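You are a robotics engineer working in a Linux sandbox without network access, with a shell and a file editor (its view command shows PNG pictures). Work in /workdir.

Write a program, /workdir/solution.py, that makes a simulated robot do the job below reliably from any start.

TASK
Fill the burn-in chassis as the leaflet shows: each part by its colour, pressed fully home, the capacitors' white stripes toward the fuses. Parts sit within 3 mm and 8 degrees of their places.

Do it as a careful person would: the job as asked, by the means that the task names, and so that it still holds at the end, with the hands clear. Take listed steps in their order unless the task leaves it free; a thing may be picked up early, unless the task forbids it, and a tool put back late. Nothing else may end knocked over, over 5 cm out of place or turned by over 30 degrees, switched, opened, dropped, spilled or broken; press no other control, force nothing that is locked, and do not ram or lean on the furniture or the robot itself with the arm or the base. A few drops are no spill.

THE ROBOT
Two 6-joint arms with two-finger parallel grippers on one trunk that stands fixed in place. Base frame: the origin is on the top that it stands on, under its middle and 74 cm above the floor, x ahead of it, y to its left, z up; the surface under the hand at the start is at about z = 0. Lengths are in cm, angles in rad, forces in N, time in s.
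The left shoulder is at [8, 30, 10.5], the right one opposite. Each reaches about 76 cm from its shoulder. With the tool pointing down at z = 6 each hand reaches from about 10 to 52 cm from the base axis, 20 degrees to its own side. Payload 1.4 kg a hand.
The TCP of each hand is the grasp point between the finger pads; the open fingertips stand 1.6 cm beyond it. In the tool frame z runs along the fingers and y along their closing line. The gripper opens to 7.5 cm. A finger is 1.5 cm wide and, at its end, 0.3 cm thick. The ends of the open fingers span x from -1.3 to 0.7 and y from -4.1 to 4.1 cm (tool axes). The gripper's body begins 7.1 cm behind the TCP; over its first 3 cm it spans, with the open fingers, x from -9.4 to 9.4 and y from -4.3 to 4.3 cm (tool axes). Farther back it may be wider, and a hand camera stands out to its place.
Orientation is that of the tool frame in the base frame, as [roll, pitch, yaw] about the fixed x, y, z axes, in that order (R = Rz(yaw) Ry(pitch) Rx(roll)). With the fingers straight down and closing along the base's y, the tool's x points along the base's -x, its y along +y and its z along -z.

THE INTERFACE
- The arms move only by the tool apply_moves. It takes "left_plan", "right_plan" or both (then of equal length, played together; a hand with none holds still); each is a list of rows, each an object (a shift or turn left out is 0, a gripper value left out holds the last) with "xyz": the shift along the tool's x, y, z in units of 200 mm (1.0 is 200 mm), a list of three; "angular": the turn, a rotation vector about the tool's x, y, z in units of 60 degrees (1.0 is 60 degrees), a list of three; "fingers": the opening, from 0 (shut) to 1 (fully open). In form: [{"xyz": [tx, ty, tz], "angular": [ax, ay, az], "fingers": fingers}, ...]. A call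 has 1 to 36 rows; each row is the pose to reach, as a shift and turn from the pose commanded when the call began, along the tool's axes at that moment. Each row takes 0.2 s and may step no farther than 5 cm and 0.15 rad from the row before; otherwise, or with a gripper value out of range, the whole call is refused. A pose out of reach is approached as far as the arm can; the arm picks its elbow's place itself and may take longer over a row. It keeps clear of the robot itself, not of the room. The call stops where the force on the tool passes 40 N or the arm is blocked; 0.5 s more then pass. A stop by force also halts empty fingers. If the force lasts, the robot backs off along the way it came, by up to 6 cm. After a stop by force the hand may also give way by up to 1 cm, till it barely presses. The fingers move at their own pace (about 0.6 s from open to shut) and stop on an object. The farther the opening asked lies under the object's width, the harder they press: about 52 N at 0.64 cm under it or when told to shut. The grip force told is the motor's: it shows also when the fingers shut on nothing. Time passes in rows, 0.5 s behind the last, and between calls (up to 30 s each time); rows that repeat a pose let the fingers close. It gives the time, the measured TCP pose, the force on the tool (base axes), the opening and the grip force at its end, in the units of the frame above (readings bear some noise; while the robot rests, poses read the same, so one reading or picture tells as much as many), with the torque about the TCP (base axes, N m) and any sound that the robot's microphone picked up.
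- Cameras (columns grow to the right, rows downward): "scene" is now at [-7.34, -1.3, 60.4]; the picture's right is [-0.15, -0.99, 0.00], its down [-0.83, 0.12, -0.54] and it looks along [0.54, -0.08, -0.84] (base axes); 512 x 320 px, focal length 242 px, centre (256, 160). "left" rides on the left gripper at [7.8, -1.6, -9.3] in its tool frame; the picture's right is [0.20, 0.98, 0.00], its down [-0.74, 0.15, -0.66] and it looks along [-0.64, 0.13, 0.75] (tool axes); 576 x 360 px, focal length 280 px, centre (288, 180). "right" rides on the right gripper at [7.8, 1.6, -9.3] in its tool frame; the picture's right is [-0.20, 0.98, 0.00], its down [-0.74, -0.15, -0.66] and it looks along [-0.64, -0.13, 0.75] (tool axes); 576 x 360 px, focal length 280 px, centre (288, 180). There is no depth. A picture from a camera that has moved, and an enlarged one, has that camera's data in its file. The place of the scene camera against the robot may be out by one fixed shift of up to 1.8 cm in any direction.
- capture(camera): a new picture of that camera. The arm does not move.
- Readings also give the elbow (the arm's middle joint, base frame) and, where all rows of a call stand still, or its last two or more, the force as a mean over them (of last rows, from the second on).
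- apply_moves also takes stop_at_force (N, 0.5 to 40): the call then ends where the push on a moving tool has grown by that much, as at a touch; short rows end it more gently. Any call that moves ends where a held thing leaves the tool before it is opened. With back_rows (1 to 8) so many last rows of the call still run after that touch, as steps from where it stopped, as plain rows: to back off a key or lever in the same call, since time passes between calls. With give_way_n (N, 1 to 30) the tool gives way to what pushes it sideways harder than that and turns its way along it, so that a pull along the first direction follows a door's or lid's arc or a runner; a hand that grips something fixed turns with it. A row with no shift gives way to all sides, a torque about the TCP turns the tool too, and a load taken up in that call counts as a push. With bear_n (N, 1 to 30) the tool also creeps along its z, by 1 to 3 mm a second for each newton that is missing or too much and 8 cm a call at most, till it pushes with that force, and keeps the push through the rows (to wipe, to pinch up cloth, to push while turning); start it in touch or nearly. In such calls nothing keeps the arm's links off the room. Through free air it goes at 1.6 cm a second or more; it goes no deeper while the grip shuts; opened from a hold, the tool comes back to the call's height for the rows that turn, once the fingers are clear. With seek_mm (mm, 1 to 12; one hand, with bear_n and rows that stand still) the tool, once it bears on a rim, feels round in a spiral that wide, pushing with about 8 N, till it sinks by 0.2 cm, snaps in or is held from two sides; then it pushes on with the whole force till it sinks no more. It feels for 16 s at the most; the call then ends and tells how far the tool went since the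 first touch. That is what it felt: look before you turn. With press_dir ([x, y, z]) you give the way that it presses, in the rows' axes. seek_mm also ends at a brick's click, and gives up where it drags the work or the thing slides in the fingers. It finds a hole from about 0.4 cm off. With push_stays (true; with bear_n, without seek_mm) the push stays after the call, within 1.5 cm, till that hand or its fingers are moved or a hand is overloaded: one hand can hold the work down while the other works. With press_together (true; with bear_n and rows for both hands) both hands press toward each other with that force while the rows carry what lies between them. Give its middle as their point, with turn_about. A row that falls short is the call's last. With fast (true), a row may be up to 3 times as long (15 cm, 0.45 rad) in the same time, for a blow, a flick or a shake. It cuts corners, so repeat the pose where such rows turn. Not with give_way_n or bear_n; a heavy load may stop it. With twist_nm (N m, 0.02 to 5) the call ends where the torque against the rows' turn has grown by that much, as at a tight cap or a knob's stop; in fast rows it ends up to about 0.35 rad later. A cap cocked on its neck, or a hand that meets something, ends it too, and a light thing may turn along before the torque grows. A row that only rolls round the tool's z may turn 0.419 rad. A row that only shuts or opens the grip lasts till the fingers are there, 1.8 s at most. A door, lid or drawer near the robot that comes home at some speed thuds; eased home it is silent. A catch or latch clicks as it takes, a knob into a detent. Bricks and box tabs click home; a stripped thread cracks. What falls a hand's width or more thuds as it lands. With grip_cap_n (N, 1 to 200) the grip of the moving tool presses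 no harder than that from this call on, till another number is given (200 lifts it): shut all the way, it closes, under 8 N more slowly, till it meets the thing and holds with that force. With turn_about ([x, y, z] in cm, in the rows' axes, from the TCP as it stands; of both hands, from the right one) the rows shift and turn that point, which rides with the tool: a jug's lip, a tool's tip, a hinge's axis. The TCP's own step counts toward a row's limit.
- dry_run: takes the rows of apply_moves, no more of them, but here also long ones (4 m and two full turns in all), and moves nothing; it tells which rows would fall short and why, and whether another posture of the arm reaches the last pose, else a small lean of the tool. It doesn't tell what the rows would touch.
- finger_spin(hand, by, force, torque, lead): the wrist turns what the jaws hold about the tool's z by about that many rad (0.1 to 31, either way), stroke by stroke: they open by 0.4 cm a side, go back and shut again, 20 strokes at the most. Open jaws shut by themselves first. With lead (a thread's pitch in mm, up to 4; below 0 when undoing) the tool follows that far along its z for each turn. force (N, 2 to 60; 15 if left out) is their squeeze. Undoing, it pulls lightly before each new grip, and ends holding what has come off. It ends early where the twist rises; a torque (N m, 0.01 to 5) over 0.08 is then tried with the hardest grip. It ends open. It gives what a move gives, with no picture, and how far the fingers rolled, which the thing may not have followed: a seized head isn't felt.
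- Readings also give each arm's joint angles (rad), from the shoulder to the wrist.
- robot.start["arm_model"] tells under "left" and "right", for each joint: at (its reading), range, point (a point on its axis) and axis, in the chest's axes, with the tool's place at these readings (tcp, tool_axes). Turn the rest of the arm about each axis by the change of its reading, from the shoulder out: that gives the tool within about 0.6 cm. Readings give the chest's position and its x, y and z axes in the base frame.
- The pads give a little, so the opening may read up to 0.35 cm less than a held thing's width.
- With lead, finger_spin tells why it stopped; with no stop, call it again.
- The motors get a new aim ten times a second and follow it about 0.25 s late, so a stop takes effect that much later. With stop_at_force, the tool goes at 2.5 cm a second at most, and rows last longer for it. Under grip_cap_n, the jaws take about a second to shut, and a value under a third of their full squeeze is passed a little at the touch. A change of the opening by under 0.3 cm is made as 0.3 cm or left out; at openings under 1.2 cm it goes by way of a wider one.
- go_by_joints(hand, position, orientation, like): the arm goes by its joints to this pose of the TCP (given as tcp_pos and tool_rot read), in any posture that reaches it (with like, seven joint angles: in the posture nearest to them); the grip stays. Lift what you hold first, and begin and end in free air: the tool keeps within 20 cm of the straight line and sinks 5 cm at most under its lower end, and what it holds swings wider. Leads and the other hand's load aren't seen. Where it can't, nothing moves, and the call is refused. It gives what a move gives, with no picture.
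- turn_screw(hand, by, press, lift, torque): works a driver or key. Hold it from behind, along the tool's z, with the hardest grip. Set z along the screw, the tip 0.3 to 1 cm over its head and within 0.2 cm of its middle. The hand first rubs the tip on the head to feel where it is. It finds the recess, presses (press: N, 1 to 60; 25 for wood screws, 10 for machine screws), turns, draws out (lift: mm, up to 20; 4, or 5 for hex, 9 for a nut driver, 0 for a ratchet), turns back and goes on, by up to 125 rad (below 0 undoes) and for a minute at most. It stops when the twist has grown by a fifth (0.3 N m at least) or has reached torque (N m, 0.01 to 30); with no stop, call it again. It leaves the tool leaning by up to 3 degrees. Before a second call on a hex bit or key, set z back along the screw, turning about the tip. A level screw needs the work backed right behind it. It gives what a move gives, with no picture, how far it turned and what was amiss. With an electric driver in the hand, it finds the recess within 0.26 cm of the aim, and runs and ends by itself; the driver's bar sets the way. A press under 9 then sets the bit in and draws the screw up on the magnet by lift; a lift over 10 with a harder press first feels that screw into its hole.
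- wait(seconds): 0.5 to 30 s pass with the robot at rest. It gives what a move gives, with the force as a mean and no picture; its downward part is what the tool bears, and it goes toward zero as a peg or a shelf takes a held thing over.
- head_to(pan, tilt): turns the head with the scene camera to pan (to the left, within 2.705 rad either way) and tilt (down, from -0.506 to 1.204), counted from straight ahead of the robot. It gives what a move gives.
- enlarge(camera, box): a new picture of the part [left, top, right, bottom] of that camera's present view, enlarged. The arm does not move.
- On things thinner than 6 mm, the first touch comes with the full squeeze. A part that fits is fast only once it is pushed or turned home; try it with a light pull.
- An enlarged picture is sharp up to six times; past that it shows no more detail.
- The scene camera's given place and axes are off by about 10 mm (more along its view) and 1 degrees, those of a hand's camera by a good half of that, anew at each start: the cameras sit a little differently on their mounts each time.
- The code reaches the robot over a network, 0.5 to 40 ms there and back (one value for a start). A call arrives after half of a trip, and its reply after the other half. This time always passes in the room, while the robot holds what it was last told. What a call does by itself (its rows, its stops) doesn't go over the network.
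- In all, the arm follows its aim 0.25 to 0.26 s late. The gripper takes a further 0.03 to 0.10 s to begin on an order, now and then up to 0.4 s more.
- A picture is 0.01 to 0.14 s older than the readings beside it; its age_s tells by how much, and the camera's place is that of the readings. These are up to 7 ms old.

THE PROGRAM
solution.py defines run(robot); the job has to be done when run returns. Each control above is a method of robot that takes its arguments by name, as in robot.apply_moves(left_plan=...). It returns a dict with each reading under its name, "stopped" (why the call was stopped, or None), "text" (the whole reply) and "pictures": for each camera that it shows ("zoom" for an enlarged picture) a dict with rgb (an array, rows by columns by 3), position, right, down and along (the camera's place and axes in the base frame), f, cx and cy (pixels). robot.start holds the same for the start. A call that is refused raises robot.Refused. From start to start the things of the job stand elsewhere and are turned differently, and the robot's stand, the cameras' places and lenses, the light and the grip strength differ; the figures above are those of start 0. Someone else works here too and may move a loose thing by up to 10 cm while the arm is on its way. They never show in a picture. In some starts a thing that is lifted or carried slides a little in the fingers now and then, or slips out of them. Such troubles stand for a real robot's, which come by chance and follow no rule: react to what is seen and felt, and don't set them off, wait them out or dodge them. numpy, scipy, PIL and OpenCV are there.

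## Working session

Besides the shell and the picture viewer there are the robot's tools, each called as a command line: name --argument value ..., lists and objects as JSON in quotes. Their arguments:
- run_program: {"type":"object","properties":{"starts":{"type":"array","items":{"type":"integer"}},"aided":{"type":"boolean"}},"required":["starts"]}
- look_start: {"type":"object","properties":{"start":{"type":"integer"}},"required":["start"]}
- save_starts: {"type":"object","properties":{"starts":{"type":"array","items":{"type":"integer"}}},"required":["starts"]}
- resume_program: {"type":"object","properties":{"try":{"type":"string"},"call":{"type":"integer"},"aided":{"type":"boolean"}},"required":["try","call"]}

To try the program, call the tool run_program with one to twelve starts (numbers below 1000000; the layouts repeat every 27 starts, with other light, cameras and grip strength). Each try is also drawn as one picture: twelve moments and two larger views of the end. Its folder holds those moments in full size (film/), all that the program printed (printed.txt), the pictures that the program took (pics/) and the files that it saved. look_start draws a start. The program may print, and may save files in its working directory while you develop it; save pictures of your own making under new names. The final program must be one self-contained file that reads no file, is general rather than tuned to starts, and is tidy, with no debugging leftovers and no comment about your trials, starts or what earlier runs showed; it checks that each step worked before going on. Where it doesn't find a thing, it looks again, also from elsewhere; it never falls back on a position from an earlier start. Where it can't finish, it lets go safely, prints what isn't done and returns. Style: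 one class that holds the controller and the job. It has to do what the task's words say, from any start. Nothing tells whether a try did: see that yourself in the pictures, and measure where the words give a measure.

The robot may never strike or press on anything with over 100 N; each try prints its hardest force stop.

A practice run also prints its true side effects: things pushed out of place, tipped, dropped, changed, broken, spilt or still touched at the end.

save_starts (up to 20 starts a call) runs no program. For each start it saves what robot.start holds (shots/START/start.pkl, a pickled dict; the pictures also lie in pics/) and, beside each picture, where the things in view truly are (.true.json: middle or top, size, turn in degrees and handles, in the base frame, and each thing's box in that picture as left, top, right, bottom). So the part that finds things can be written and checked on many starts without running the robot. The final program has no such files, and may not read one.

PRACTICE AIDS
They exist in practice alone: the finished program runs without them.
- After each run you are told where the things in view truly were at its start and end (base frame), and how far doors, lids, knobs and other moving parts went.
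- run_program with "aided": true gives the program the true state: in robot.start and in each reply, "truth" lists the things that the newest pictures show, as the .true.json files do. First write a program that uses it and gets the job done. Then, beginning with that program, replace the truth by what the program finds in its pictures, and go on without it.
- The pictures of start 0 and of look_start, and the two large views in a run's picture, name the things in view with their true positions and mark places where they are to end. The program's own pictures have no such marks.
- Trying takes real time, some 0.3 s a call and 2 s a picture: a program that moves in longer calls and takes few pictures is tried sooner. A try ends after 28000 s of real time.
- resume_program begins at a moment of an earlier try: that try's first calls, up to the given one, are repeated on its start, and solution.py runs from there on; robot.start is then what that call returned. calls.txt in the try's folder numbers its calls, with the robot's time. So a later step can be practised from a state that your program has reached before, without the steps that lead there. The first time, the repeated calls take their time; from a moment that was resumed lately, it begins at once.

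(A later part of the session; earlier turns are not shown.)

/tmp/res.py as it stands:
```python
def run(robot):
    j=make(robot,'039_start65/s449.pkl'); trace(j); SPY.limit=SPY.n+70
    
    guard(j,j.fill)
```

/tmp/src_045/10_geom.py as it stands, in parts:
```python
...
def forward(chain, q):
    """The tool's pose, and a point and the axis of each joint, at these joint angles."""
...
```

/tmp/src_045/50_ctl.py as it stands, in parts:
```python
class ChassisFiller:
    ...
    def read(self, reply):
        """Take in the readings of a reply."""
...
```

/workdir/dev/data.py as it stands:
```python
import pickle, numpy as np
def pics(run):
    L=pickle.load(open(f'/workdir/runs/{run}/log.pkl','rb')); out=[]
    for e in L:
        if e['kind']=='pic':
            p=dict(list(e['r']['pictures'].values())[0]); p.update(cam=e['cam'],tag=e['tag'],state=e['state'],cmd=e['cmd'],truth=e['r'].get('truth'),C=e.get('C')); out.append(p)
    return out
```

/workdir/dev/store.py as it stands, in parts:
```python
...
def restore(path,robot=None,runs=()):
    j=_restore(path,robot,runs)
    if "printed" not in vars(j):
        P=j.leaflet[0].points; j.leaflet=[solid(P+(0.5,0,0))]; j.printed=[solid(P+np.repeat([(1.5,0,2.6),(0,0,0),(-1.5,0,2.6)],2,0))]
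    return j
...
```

```bash
cd /workdir && cat src/10_geom.py; cat dev/trace.py; cat dev/lib.py; ls runs/045_start134; tail -12 runs/045_start134/calls.txt | cut -c1-600
```

```text
# ---------------------------------------------------------------- geometry

EX, EY, EZ = np.eye(3)
DOWN = np.diag([-1.0, 1.0, -1.0])
HALF_TURN = np.diag([-1.0, -1.0, 1.0, 1.0])


def length(v):
    return np.linalg.norm(v, axis=-1)


def unit(v):
    return v / np.maximum(length(v), 1e-9)[..., None]


def ramp(x, low, high):
    return np.clip((x - low) / (high - low), 0, 1)


def turn(vector):
    """Rotation matrices of rotation vectors."""
    vector = np.array(vector, float)
    return Rotation.from_rotvec(vector.reshape(-1, 3)).as_matrix().reshape(vector.shape + (3,))


def about(axis, angle):
    return turn(np.asarray(angle, float)[..., None] * axis)


def rotvec(matrix):
    return Rotation.from_matrix(matrix.reshape(-1, 3, 3)).as_rotvec().reshape(matrix.shape[:-1])


def rigid(rotation=np.eye(3), at=(0, 0, 0)):
    """Poses from rotations and positions."""
    at = np.asarray(at, float)
    pose = np.zeros(np.broadcast_shapes(rotation.shape[:-2], at.shape[:-1]) + (4, 4))
    pose[..., :3, :3], pose[..., :3, 3], pose[..., 3, 3] = rotation, at, 1
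    return pose


def shift(vector):
    return rigid(at=vector)


def invert(pose):
    back = pose[..., :3, :3].swapaxes(-1, -2)
    return rigid(back, -(back @ pose[..., :3, 3:])[..., 0])


def carry(pose, points):
    """The points (n, 3) as each of the poses carries them."""
    return np.asarray(points) @ pose[..., :3, :3].swapaxes(-1, -2) + pose[..., None, :3, 3]


def nudge(pose, step):
    """The pose shifted by step[:3] and turned about its own origin by step[3:]."""
    step = np.asarray(step, float)
    return rigid(turn(step[..., 3:]) @ pose[..., :3, :3], pose[..., :3, 3] + step[..., :3])


def gap(start, end):
    """The step that nudges one pose to the other."""
    spin = rotvec(end[..., :3, :3] @ start[..., :3, :3].swapaxes(-1, -2))
    return np.concatenate([end[..., :3, 3] - start[..., :3, 3], spin], -1)


def levelled(pose):
    """The pose set flat on the table."""
    return rigid(about(EZ, np.arctan2(pose[1, 0], pose[0, 0])), pose[:3, 3] * (1, 1, 0))


def grid(*axes):
    return np.stack(np.meshgrid(*axes, indexing="ij"), -1).reshape(-1, len(axes)).astype(float)


def corners(centre, half):
    return np.asarray(centre) + grid(*[(-h, h) for h in half])


def drum(radius, levels, sides=12, centre=(0, 0)):
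    """Corner points of an upright cylinder."""
    angle, z = grid(np.arange(sides) * 2 * np.pi / sides, levels).T
    return np.c_[centre[0] + radius * np.cos(angle), centre[1] + radius * np.sin(angle), z]


def solid(points):
    """The convex body spanned by the points: its corners and its face planes."""
    planes = np.unique(ConvexHull(points).equations.round(4) + 0.0, axis=0)
    return Record(points=np.asarray(points, float), planes=planes)


def moved(body, pose):
    return Record(points=carry(pose, body.points), planes=body.planes @ invert(pose))


def distance(bodies, points, limit=3.0):
    """How far each point is outside the nearest body, up to the limit; negative inside."""
    flat = np.ascontiguousarray(points.reshape(-1, 3).T, np.float32)
    nearest = np.full(flat.shape[1], limit, np.float32)
    for body in bodies:
        near = np.ones(len(nearest), bool)
        for axis, low, high in zip(flat, body.points.min(0), body.points.max(0)):
            near &= (axis > np.float32(low - limit)) & (axis < np.float32(high + limit))
        index = np.flatnonzero(near)
        planes = body.planes.astype(np.float32)
        outside = (planes[:, :3] @ flat.take(index, 1) + planes[:, 3:]).max(0)
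        nearest[index] = np.minimum(nearest[index], outside)
    return nearest.reshape(points.shape[:-1])


def pierce(body, origin, rays):
    """How many ray lengths from the origin each ray enters the body; infinite if it misses."""
    height = body.planes[:, :3] @ origin + body.planes[:, 3]
    rate = body.planes[:, :3] @ rays.T + 1e-12
    cross = -height[:, None] / rate
    enter = np.where(rate < 0, cross, 0).max(0)
    leave = np.where(rate > 0, cross, np.inf).min(0)
    return np.where(enter < leave, enter, np.inf)


def hidden_share(bodies, eyes, points):
    """How many of the points the bodies hide from each of the eyes, from 0 to 1."""
    return np.mean([np.min([pierce(body, point, eyes - point) for body in bodies], 0) < 1 for point in points], 0)


# ---------------------------------------------------------------- arm kinematics

JOINTS = [0, 1, 3, 4, 5, 6]


def make_chain(model, chest):
    """An arm's kinematics. Its joints count from the posture of the model, wrist squared."""
    axes = unit(np.array(model["axis"])[JOINTS]) @ chest[:3, :3].T
    signs = np.sign(np.sum(axes * [EZ, EY, EY, EY, -EX, -EZ], 1))
    limits = (np.array(model["range"]) - np.array(model["at"])[:, None])[JOINTS]
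    limits = np.sort(limits * signs[:, None], 1)
    tool = Rotation.from_matrix(np.array(model["tool_axes"]).T).as_matrix()
    chain = Record(axes=axes * signs[:, None], tool=chest @ rigid(tool, model["tcp"]),
                   points=carry(chest, np.array(model["point"])[JOINTS]))
    square = np.arcsin(chain.axes[5] @ chain.axes[1]) * np.eye(6)[4]
    chain.tool, chain.points, chain.axes = forward(chain, square)
    chain.low, chain.high = limits.T - square
    points, axes = chain.points, chain.axes
    chain.wrist = points[5] + axes[5] * ((points[4] - points[5]) @ axes[5])
    straight = inverse(chain, shift(100 * EX) @ chain.tool)[0][2]
    chain.low[2] = max(chain.low[2], straight + 0.2)
    return chain


def forward(chain, q):
    """The tool's pose, and a point and the axis of each joint, at these joint angles."""
    pose, points, axes = rigid(at=np.zeros(q.shape[:-1] + (3,))), [], []
    for i, (point, axis) in enumerate(zip(chain.points, chain.axes)):
        points.append(pose[..., :3, :3] @ point + pose[..., :3, 3])
        axes.append(pose[..., :3, :3] @ axis)
        spin = about(axis, q[..., i])
        pose = pose @ rigid(spin, point - spin @ point)
    return pose @ chain.tool, np.stack(points, -2), np.stack(axes, -2)


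def inverse(chain, pose):
    """The joint angles for tool poses, and how much farther the arm could reach."""
    points, axes = chain.points, chain.axes
    side, out = axes[1], np.cross(axes[1], axes[0])
    motion = pose @ invert(chain.tool)
    wrist = motion[..., :3, :3] @ chain.wrist + motion[..., :3, 3] - points[0]
    radius = np.maximum(np.hypot(wrist @ out, wrist @ side), 1.0)
    offset = (chain.wrist - points[0]) @ side
    swing = np.arctan2(wrist @ side, wrist @ out) - np.arcsin(offset / radius)
    basis = np.array([axes[4], axes[1], axes[5]])
    rest = basis @ about(axes[0], -swing) @ motion[..., :3, :3] @ basis.T
    pitch = np.arctan2(rest[..., 0, 2], rest[..., 2, 2])
    yaw = -np.arcsin(np.clip(rest[..., 1, 2], -1, 1))
    roll = np.arctan2(rest[..., 1, 0], rest[..., 1, 1])
    shoulder, elbow, bend, end = (np.r_[points[1:4], [chain.wrist]] - points[0]) @ (out + 1j * axes[0])
    goal = radius + 1j * (wrist @ axes[0]) - (end - bend) * np.exp(-1j * pitch) - shoulder
    upper, fore = elbow - shoulder, bend - elbow
    cosine = (abs(goal) ** 2 - abs(upper) ** 2 - abs(fore) ** 2) / (2 * abs(upper * fore))
    fold = np.arccos(np.clip(cosine, -1, 1)) + np.angle(fore / upper)
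    lift = -np.angle(goal / (upper + fore * np.exp(-1j * fold)))
    flex = (pitch - lift - fold + np.pi) % (2 * np.pi) - np.pi
    return np.stack([swing, lift, fold, flex, yaw, roll], -1), abs(upper) + abs(fore) - abs(goal)


def jacobian(chain, q, point):
    """How a point that rides with the tool shifts, and how the tool turns, with each joint."""
    _, points, axes = forward(chain, q)
    return np.r_[np.cross(axes, point - points).T, axes.T]


# ---- dev tracing of the whole job
def gd(g): return 'lean%4.0f roll%4.0f at %s'%(np.degrees(np.arctan2(g[0,2],g[2,2])),np.degrees(np.arctan2(g[1,0],g[1,1])),g[:3,3])
def truth_of(part,pose,j):
    if not SPY.truth: return ''
    org=j.__dict__.get('_org')
    c=[t for t in SPY.truth if part.colour in t['name'] and part.shape.name in t['name']]
    if not c or org is None: return ''
    k=KINDS[part.shape.name]; mid=carry(pose,[[0,0,k.pin/2]])[0]+org
    P=np.array([t['centre'] for t in c],float); return 'err %s'%(mid-P[length(P-mid).argmin()])
def trace(j,keep=False):
    C=ChassisFiller; G=globals()
    def wrap(name,pre=None,post=None):
        f=getattr(C,name)
        def g(self,*a,**k):
            if pre: pre(*a,**k)
            r=f(self,*a,**k)
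            if post: post(r,*a,**k)
            return r
        setattr(C,name,g)
    def wrapf(name,post):
        f=G[name]
        def g(*a,**k):
            r=f(*a,**k); post(r,*a,**k); return r
        G[name]=g
    def record(name):
        f=G[name]
        def g(*a,**k):
            args=pack([x for x in a if not isinstance(x,np.random.Generator)]); r=f(*a,**k)
            out=r.pose if hasattr(r,'pose') else r
            note(name,args=args,out=out,truth=SPY.truth,org=j.__dict__.get('_org'),tools=[j.tool(x) for x in j.arms],widths=[x.width for x in j.arms]); return r
        G[name]=g
    for name in ('fit_held','fit_offered','recognise','fit_seated'): record(name)
    def org():
        c=invert(j.stand)[:2,3]; cand=np.array([(37.5,-6),(37.5,-11),(37.5,-16),(32.5,-21),(32.5,-11),(32.5,-16),(32.5,-6),(37.5,-21)]); j._org=np.r_[cand[length(cand-c).argmin()],0]
    wrap('find_chassis',post=lambda r:org())
    wrap('prepare',post=lambda r:say('prepared',[(p.colour[:3],p.shape.name[:3],'%.2f'%(p.merit/p.shape.area)) for p in j.loose]))
    wrap('survey',post=lambda r:say('survey',len(j.loose)))
    wrap('look_closer',pre=lambda p:say('look_closer',p))
    def ck(tag):
        j._c=j.__dict__.get('_c',0)+1; dump(j,f's{SPY.n}.pkl'); return tag
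    wrap('pick',pre=lambda p:say(ck('PICK'),p.socket,p.arm.name,p.part.colour,p.part.pose[:3,3],'cost %.2f'%p.cost,'TIGHT'*int(p.tight),gd(p.grip),'tilt %.0f open %.1f'%(np.degrees(np.arccos(-p.tool[2,2])),p.opening)))
    wrap('push',pre=lambda p:say(ck('PUSH'),p.arm.name,p.part.colour,p.part.pose[:3,3],p.way,'cost %.2f open %.1f'%(p.cost,p.opening)))
    wrap('locate',post=lambda r,arm,p:say('  located',p.colour,p.shape.name,p.pose[:3,3],p.pose[:3,2],'m %.2f'%(p.merit/p.shape.area),truth_of(p,p.pose,j)))
    wrap('close_on',pre=lambda arm,p,tool:j.__dict__.update(_goal=(arm.name,tool)),post=lambda r,arm,p,tool:say('  closed',arm.name,'w %.2f'%arm.width,gd(r.pose),'miss',gap(np.eye(4),invert(tool)@j.tool(arm))[:3]))
    wrapf('fit_held',lambda r,view,p,w,rng:say('  held',gd(r.pose),'score %.2f share %.2f shown %.2f moved %.2f'%(r.score,r.share,r.shown,apart(p.shape,r.pose,p.pose))))
    wrap('check_grip',post=lambda r,arm:(lambda t:t and say('      ',t))(truth_of(arm.held,j.tool(arm)@arm.held.pose,j)))
    wrap('hand_over',pre=lambda g,c:say(ck('PASS'),g.name,'cost %.2f'%c.min()))
    wrap('plan_meeting',post=lambda r,g,c:say('  meeting',r[0],gd(r[1]),'room %.2f'%hand_room(g.held.shape,g.held.pose[None],r[1][None])[0,0]))
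    wrap('find_offered',post=lambda r,t:say('  offered',gap(j.tool(j.other(t))@j.other(t).held.pose,r)*[1,1,1,57,57,57]))
    wrap('seat',pre=lambda arm,s:say(ck('SEAT'),s,arm.name,gd(arm.held.pose)))
    def pins(r,arm,bias):
        P=r[0]@r[1]; s=min(SOCKETS,key=lambda s:length(P[:2,3]-j.home(s)[:2,3])); T=j.home(s)@shift(arm.held.shape.half[2]*EZ)
        say('    pins',gap(T,P)*[10,10,10,57,57,57],'grip',arm.held.pose[:3,3],truth_of(arm.held,r[0]@shift(bias)@arm.held.pose,j))
    wrap('sight_pins',post=pins)
    wrap('press',pre=lambda arm,p,*f,**k:say('  press',f))
    wrap('relax',pre=lambda arm:abs(arm.force[2])>9 and say('      F',arm.force))
    wrap('press_home',pre=lambda s:say(ck('PRESS'),s),post=lambda r,s:say('DONE' if s in j.done else 'again',s,truth_of(j.placed[s],j.home(s),j)))
    def insp(r,arm,s):
        p=j.placed[s]; say('  proud %.2f lean %.1f'%(proudness(p),np.degrees(np.arccos(-p.pose[2,2]))),arm.name,'tilt %.0f'%np.degrees(np.arccos(-r[2,2])),truth_of(p,j.home(s),j))
    wrap('inspect',post=insp)
    wrap('put_down',pre=lambda arm:say(ck('PUT'),arm.name))
    wrap('recover',pre=lambda:ck('REC'))
    A=C.align; FC=G['fit_chassis']; L=[]
    def fc(view,rng,doubt):
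        r=FC(view,rng,doubt); L.append((doubt,)+((int(r.matched),round(float(r.share),2)) if r else ())); return r
    G['fit_chassis']=fc
    def align(self,eye,view):
        L.clear(); c=self.chassis; p=view.pose; r=A(self,eye,view)
        if len(L)>1 or c is not self.chassis or not r: say('    align',eye.name,L,gap(np.eye(4),self.chassis)[[0,1,5]]*[1,1,57],[(t['centre'],t['yaw']) for t in SPY.truth or [] if 'chassis' in t['name']])
        note('align',view=view,prior=p,chassis=c,after=self.chassis,fits=list(L),eye=eye.name,truth=SPY.truth,org=j.__dict__.get('_org')); return r
    C.align=align
    def pr(*a):
        say('**',*a)
        if 'the fingers did not' in str(a[-1]) and 'behind' not in str(a[-1]):
            arm=j.arms[j._goal[0]=='right']; say('   miss',gap(np.eye(4),invert(j._goal[1])@j.tool(arm))*[1,1,1,57,57,57],'w %.2f'%arm.width,'F',arm.force)
    G['print']=pr
import glob,sys,pickle,time
sys.path.insert(0,'/workdir/dev')
open('/tmp/all.py','w').write(''.join(open(_f).read() for _f in sorted(glob.glob('/workdir/src/*.py')))); exec(compile(open('/tmp/all.py').read(),'/tmp/all.py','exec'))
from data import pics
from mont import mont
np.set_printoptions(suppress=True,linewidth=200,precision=2)
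def overlay(view,shape,pose,img=None,col=(255,0,255),k=1):
    if img is None: img=cv2.resize((view.rgb[...,::-1]*255).clip(0,255).astype(np.uint8),None,fx=k,fy=k,interpolation=cv2.INTER_CUBIC)
    P,n=outline(view,shape,pose); uv,z=project(view,P)
    if len(uv):
        vis=z<lookup(view.depth,uv[None])[0]+.3
        for p,v in zip((uv+.5)*k-.5,vis): cv2.circle(img,tuple(int(x) for x in (p*8).round()),6,col if v else (120,120,120),-1,cv2.LINE_AA,3)
    if shape.name!='chassis':
        kd=KINDS[shape.name]
        for x,y,_,_ in kd.pins:
            a=(project(view,carry(pose,[[x,y,kd.half[2]],[x,y,kd.half[2]+kd.pin]]))[0]+.5)*k-.5; cv2.line(img,*[tuple(int(t) for t in (p*8).round()) for p in a],(0,255,0),1,cv2.LINE_AA,3)
    return img
def wire(view,bodies,img,k=1,col=(0,255,255)):
    for b in bodies:
        P=b.points; on=np.abs(P@b.planes[:,:3].T+b.planes[:,3])<2e-3
        for i in range(len(P)):
            for j in range(i):
                if (on[i]&on[j]).sum()>=2:
                    uv,z=project(view,P[[i,j]])
                    if z.min()>1: cv2.line(img,*[tuple(int(t) for t in ((p+.5)*k-.5).round().clip(-9999,9999)) for p in uv],col,1,cv2.LINE_AA)
    return img
def readT(s,h): return rigid(Rotation.from_euler('xyz',s[h+'_tool_rot']).as_matrix(),s[h+'_tcp_pos'])
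def bgr(p,k=1): return cv2.resize(p['rgb'][...,::-1].copy(),None,fx=k,fy=k,interpolation=cv2.INTER_CUBIC)
def load(path,robot=None):
    j=ChassisFiller.__new__(ChassisFiller); j.__dict__.update(pickle.load(open('/workdir/runs/'+path,'rb'))); j.robot=robot; return j
import json
from mont import picfile
def oldview(run,n,pose,gains):
    f=picfile(run,n); p=json.load(open(f[:-4]+'.json')); p['rgb']=cv2.imread(f)[...,::-1]
    if 'f' not in p: print(p.keys())
    return make_view(p,pose,gains)
def G(lean,roll,at): return rigid(about(EY,np.radians(lean))@about(EZ,np.radians(roll)),at)
def gd(g): return 'lean%4.0f roll%4.0f at %s'%(np.degrees(np.arctan2(g[0,2],g[2,2])),np.degrees(np.arctan2(g[1,0],g[1,1])),g[:3,3])
exec(open('/workdir/dev/store.py').read())
calls.txt
end.pkl
film
film.png
out.txt
pics
printed.txt
solution.py
vis.pkl
55 65.0 s apply_moves
56 65.0 s enlarge
57 69.4 s apply_moves
58 69.4 s capture
59 73.8 s apply_moves
60 73.8 s capture
61 76.9 s apply_moves
62 77.0 s capture
63 83.0 s apply_moves
64 83.7 s go_by_joints
65 85.5 s apply_moves
66 86.2 s go_by_joints
```

```bash
cd /workdir && cat dev/mk.sh dev/res.sh dev/full.py dev/store.py; ls dev
```

```text
#!/bin/bash
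cd /workdir; if [ -z "$1" ]; then cat src/*.py > solution.py; else cat src/*.py dev/store.py dev/harness.py "$@" > solution.py; fi; python3 -m py_compile solution.py
#!/bin/bash
# res.sh RUN N calls [python statements]
cat > /tmp/res.py <<E2
def run(robot):
    j=make(robot,'$1/s$2.pkl'); trace(j); SPY.limit=SPY.n+$3
    $4
    guard(j,j.fill)
E2
/workdir/dev/mk.sh dev/trace.py /tmp/res.py
def run(robot):
    j=make(robot); trace(j); SPY.limit=LIMIT
    guard(j,j.work)
LIMIT=2400


# ---- dev: compact pickles; views are rebuilt from the pictures of the runs in RUNS
import pickle,glob,json,zlib,io,functools
RUNS=[]
@functools.lru_cache(8)
def _index(run):
    calls=[int(l.split()[0]) for l in open(f'/workdir/runs/{run}/calls.txt') if l.split()[-1] in('enlarge','capture')]
    fs=sorted((f for f in glob.glob(f'/workdir/runs/{run}/pics/*.png') if not f.split('/')[-1].startswith('000')),key=lambda f:int(f.split('/')[-1].split('_')[0]))
    return dict(zip(calls[len(calls)-len(fs):],fs))
def _view(n,pose,gains,depth):
    f=next(_index(r)[n] for r in RUNS if n in _index(r)); p=json.load(open(f[:-4]+'.json')); p['rgb']=cv2.imread(f)[...,::-1]
    v=_make_view(p,pose,gains); v.n=n; v.gains=gains
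    v.depth=cv2.resize(np.frombuffer(zlib.decompress(depth),np.float16).reshape(v.size[::-1]//2).astype(np.float32),tuple(v.size),interpolation=cv2.INTER_NEAREST); return v
def _witness(view,name,colour,pose): return None
def _shape(name): return SHAPES[name]
_make_view=make_view; _mkwitness=witness
class Pk(pickle.Pickler):
    def persistent_id(s,o):
        if type(o) is Record:
            d=vars(o)
            if 'hsv' in d: return ('_view',(o.n,o.pose,o.gains,zlib.compress(o.depth[::2,::2].astype(np.float16).tobytes(),1)))
            if 'pieces' in d and o.name in SHAPES: return ('_shape',(o.name,))
class Un(pickle.Unpickler):
    def persistent_load(s,p): return globals()[p[0]](*p[1])
def pack(o): b=io.BytesIO(); Pk(b,4).dump(o); return b.getvalue()
def unpack(b): return Un(io.BytesIO(b)).load()
def records(run):
    RUNS[:]=[run]; f=open(f'/workdir/runs/{run}/vis.pkl','rb')
    while True:
        try: yield pickle.load(f)
        except EOFError: return
def restore(path,robot=None,runs=()):
    j=_restore(path,robot,runs)
    if "printed" not in vars(j):
        P=j.leaflet[0].points; j.leaflet=[solid(P+(0.5,0,0))]; j.printed=[solid(P+np.repeat([(1.5,0,2.6),(0,0,0),(-1.5,0,2.6)],2,0))]
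    return j
def _restore(path,robot=None,runs=()):
    RUNS[:]=[path.split('/')[0],*runs]; j=ChassisFiller.__new__(ChassisFiller); j.__dict__.update(unpack(open('/workdir/runs/'+path,'rb').read())); j.robot=robot; return j
base.py
ctl.py
ctx.py
data.py
e1.py
e10.py
e11.py
e12.py
e13.py
e14.py
e15.py
e2.py
e3.py
e4.py
e5.py
e6.py
e7.py
e8.py
e9.py
ed.py
f1.py
fitcal.py
full.py
harness.py
kin.py
lg.sh
lib.py
mk.sh
mont.py
r1.py
r2.py
res.sh
s1.py
sm.py
store.py
t1.py
t10.py
t11.py
t12.py
t13.py
t14.py
t15.py
t2.py
t20.py
t21.py
t22.py
t23.py
t24.py
t25.py
t26.py
t27.py
t28.py
t29.py
t3.py
t30.py
t31.py
t32.py
t33.py
t34.py
t35.py
t36.py
t37.py
t38.py
t39.py
t4.py
t40.py
t41.py
t42.py
t43.py
t44.py
t45.py
t46.py
t5.py
t6.py
t7.py
t8.py
t9.py
trace.py
vis0.py
vis1.py
x1.py
x2.py
x3.py
x4.py
```

```bash
cd /workdir && cat > /tmp/q.py <<'E'
exec(open('/workdir/dev/lib.py').read())
j=restore('045_start134/end.pkl') if 'restore' in globals() else None
for a in j.arms:
    print(a.name,'q',a.q,'aim',a.aim,'low',a.chain.low,'high',a.chain.high,'adrift',a.adrift,len(a.sightings))
    print(forward(a.chain,a.q)[0])
    for s in a.sightings: print(s[0])
E
python3 /tmp/q.py; cat runs/045_start134/printed.txt | head -20
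```

```text
left q [ 0.11 -0.67  0.39 -0.07  0.03  0.1 ] aim [ 0.11 -0.67  0.39 -0.07  0.03  0.1 ] low [-3.01 -1.97 -0.89 -2.92 -1.54 -2.04] high [2.59 1.62 1.72 0.15 1.54 2.07] adrift False 7
[[-0.94 -0.    0.33 29.71]
 [-0.    1.    0.   32.18]
 [-0.33  0.   -0.94 20.04]
 [ 0.    0.    0.    1.  ]]
[-0.73 -0.28  0.32 -0.41  0.41 -0.37]
[-1.04  0.21 -0.29 -0.14 -0.55  1.72]
[-1.17 -0.31  0.52 -0.75 -0.75  1.67]
[-1.08 -0.64  1.25 -1.74 -0.12 -1.84]
[-0.59 -0.32  0.7  -1.12  0.68 -1.9 ]
[-0.45  0.27 -0.37 -0.01  0.87 -1.73]
[-1.11 -0.04 -0.1  -0.24 -0.15 -1.78]
right q [-2.52 -1.25  1.13  1.32 -0.63 -2.73] aim [-2.52 -1.25  1.13  1.32 -0.63 -2.73] low [-2.59 -1.99 -0.84 -2.96 -1.54 -2.07] high [3.01 1.61 1.77 0.11 1.54 2.05] adrift True 3
[[ -0.26   0.1    0.96  20.06]
 [  0.22   0.97  -0.04 -30.2 ]
 [ -0.94   0.21  -0.27  22.53]
 [  0.     0.     0.     1.  ]]
[ 0.59 -0.67  0.74 -0.54 -0.02  1.43]
[-0.45 -0.43  0.73 -0.27 -1.12  1.61]
[ 0.03 -1.54  1.46 -0.96 -0.73  1.9 ]
```

```bash
cd /workdir && cat src/25_hand.py; cat dev/harness.py; grep -n "out of reach" runs/04[45]_*/out.txt | cut -c1-330
```

```text
# ---------------------------------------------------------------- the gripper, in its tool frame

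TIP = 1.6  # how far the fingertips stand beyond the TCP
# Cross sections of a finger: z, least and greatest x, and thickness.
FINGER = np.array([(TIP, -0.55, 0.65, 0.3), (-0.7, -2.6, 0.7, 0.7), (-4.9, -7.3, 0.7, 2.3), (-6.5, -10.0, 0.7, 2.3)])
APEX = np.array([0.7, 0, TIP])  # the corner of the shut fingertips that the hand's camera sees
PALM = Record(centre=(-4.4, 0, -8.0), half=(5.2, 4.4, 2.1))
MOTOR = Record(centre=(-4.4, 0, -15.5), half=(3.2, 3.2, 5.5))
# The points at which a gripper stands out farthest.
OUTPOSTS = np.r_[grid((-9.6, 0.8), (-4.4, 4.4), (-5.5, -10)), grid([10], (-3.6, 3.6), (-7.4, -11.8)),
                 grid((-7.6, -1.2), (-3.2, 3.2), [-21]), grid([0], (-3, 3), [TIP])]


def camera_blocks(side):
    return [Record(centre=(8.0, 1.4 * side, -9.6), half=(2.0, 2.2, 2.2)),
            Record(centre=(3.0, 0.7 * side, -10.6), half=(3.5, 2.2, 1.2))]


def finger_bodies(width, opened=0.0):
    """The fingers at this opening, with the room that they take in opening further."""
    sections = [np.array([(x, y, z) for x in (low, high) for y in (width / 2, width / 2 + thick + opened)])
                for z, low, high, thick in FINGER]
    return [solid(np.r_[a, b] * (1, sign, 1)) for a, b in zip(sections, sections[1:]) for sign in (-1, 1)]


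def hand_bodies(width, sides, opened=0.0):
    """The gripper as convex bodies, with a camera on each of the given sides."""
    blocks = [PALM, MOTOR] + [piece for side in sides for piece in camera_blocks(side)]
    return finger_bodies(width, opened) + [solid(corners(b.centre, b.half)) for b in blocks]


def finger_points(width, opened=0.0):
    """Points all over the fingers, closest together at their tips."""
    points = []
    for z in TIP - np.array([0, 0.4, 0.8, 1.2, 1.7, 2.3, 3.0, 3.8, 4.7, 5.6, 6.5]):
        low, high, thick = (np.interp(-z, -FINGER[:, 0], FINGER[:, i]) for i in (1, 2, 3))
        across = np.linspace(low, high, 3 if z > 0.5 else 5)
        points.append(grid(across, (width / 2, width / 2 + thick + opened), [z]))
    points = np.concatenate(points)
    return np.r_[points, points * (1, -1, 1)]


def bulk_points(sides):
    """Points on the rest of the gripper."""
    blocks = [PALM, MOTOR] + [piece for side in sides for piece in camera_blocks(side)]
    points = []
    for piece in blocks:
        cells = grid(*[np.linspace(-1, 1, 2 + int(h / 1.6)) for h in piece.half])
        points.append(piece.centre + cells[abs(cells).max(1) == 1] * piece.half)
    return np.concatenate(points)


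# ---------------------------------------------------------------- the robot, in its base frame

LAG = np.array([6, 6, 16, 13, 12, 12]) / 1000  # how far friction keeps each joint behind its aim
PLAY = np.array([3.7, 1.4, 0.6, 1.8, 2.0, 4.0]) / 1000  # how far each link trails its motor
SCATTER = np.array([1.3, 2.8, 4.5, 2.5, 2.0, 4.0]) / 1000  # how far a small move of a joint may miss
STIFFNESS = np.array([80, 80, 80, 40, 10, 10]) * 100.0  # N cm a radian
# How far the stand, and each arm's joints, base and tool, may be from where they are told to be.
ERROR_SIZES = np.r_[1.5, 1.5, 0.2, 0.003, 0.003, 0.02,
                    np.tile(np.repeat([0.03, 0.03, 0.4, 0.015, 0.15, 0.01], 3), 2)]
SHOULDER = np.eye(6)[1]
LIMB = 4.5  # radius of the arm's links
OPEN = 7.5
TRUNK = solid(block(-2, 0, (6, 5), 0, 65))
AISLE = solid(block(30, 66, (40, 19), -10, 80))  # kept free beside the table's left edge
MEETING_ZONE = ((16, -8, 9), (30, 8, 18))  # where a part is passed from hand to hand
PARKING = {"left": rigid(about(EY, -0.35) @ DOWN, (30, 32, 20)),
           "right": rigid(about(EZ, -1.3) @ about(EY, -0.2) @ DOWN, (13, -54, 18))}


def friction_lag(chain, q):
    """How far each joint stays behind its aim; the shoulder's friction grows with its load."""
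    _, points, axes = forward(chain, q)
    elbow, wrist = (points[2:4] - points[1]) @ np.cross(axes[1], axes[0])
    return LAG + SHOULDER * 0.137e-3 * abs(1.2 * elbow + 2.5 * wrist + 6)


def own_room(chain, q):
    """How far the gripper stays from the foot and the upper arm of its own arm."""
    pose, points, _ = forward(chain, q)
    hand = carry(pose, OUTPOSTS)
    foot, shoulder, elbow = (points[..., None, i, :] for i in range(3))
    room = []
    for start, end in ((foot - 6 * EZ, foot + 4 * EZ), (shoulder, elbow)):
        along = np.sum((hand - start) * (end - start), -1) / length(end - start) ** 2
        room.append(length(hand - start - along.clip(0, 1)[..., None] * (end - start)).min(-1))
    return np.minimum(*room) - 6.5


def limb_points(chain, q):
    """Points along the middle of the upper arm, the forearm and the wrist, five on each."""
    points = forward(chain, q)[1][..., 1:5, :]
    along = np.linspace(0, 1, 5)[:, None]
    return points[..., :-1, None, :] * (1 - along) + points[..., 1:, None, :] * along


def limb_body(line):
    ball = unit(np.r_[np.eye(3), -np.eye(3), corners((0, 0, 0), (1, 1, 1))]) * LIMB * 1.1
    return solid(np.r_[line[0] + ball, line[-1] + ball])


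# ---- dev harness
import time,traceback,sys,os,copy,builtins
np.set_printoptions(suppress=True,linewidth=220,precision=2)
OUT=open('out.txt','w'); VIS=open('vis.pkl','wb')
class Halt(BaseException): pass
class Spy:
    def __init__(s,r): s._r=r; s.start=r.start; s.Refused=r.Refused; s.n=0; s.limit=10**6; s.last=r.start; s.t=r.start.get('time_s',0); s.truth=r.start.get('truth')
    def __getattr__(s,k):
        f=getattr(s._r,k)
        def g(**kw):
            if s.n>=s.limit: raise Halt()
            r=f(**kw); s.n+=1; s.last=r; s.t=r.get('time_s',s.t); s.truth=r.get('truth') or s.truth
            if r.get('stopped') or 'reach' in r['text'] or 'would' in r['text'] or 'sound' in r['text']: say('  !!',k,r.get('stopped'),[l[:150] for l in r['text'].split('\n') if 'row' in l and not r.get('stopped') or 'sound' in l])
            return r
        return g
SPY=None
def say(*a): builtins.print(f'[{SPY.n:4d} {SPY.t:6.1f}]',*a,file=OUT,flush=True)
def make_view(picture,pose,gains):
    v=_make_view(picture,pose,gains); v.n=SPY.n; v.gains=gains; return v
def make(robot,state=None,runs=()):
    global SPY
    SPY=Spy(robot)
    if state is None: return ChassisFiller(SPY)
    j=restore(state,SPY,runs); SPY.n=j.__dict__.pop('_n'); return j
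def dump(j,name): open(name,'wb').write(pack({k:v for k,v in j.__dict__.items() if k!='robot'}|{'_n':SPY.n,'tables':{}}))
def note(kind,**k): pickle.dump((kind,SPY.n,pack(k)),VIS); VIS.flush()
def guard(j,f):
    try: f()
    except Halt: say('HALT')
    except Exception: say(traceback.format_exc()[-1200:])
    say('cpu %.0f'%time.process_time()); dump(j,'end.pkl')
runs/045_start128/out.txt:332:[ 908 1487.2]   !! apply_moves None ["right hand out of reach, approached as far as the arm can: row 1 (row 1: the arm can't take that pose from this posture; short by 0.0 cm and 0.087 rad"]
runs/045_start134/out.txt:2:[  63   83.0]   !! apply_moves None ["right hand out of reach, approached as far as the arm can: row 25 (row 25: the arm can't take that pose from this posture; short by 1.1 cm and 0.052 r"]
runs/045_start134/out.txt:4:[  65   85.5]   !! apply_moves None ["right hand out of reach, approached as far as the arm can: row 5 (row 5: the arm can't take that pose from this posture; short by 2.5 cm and 0.087 rad"]
```

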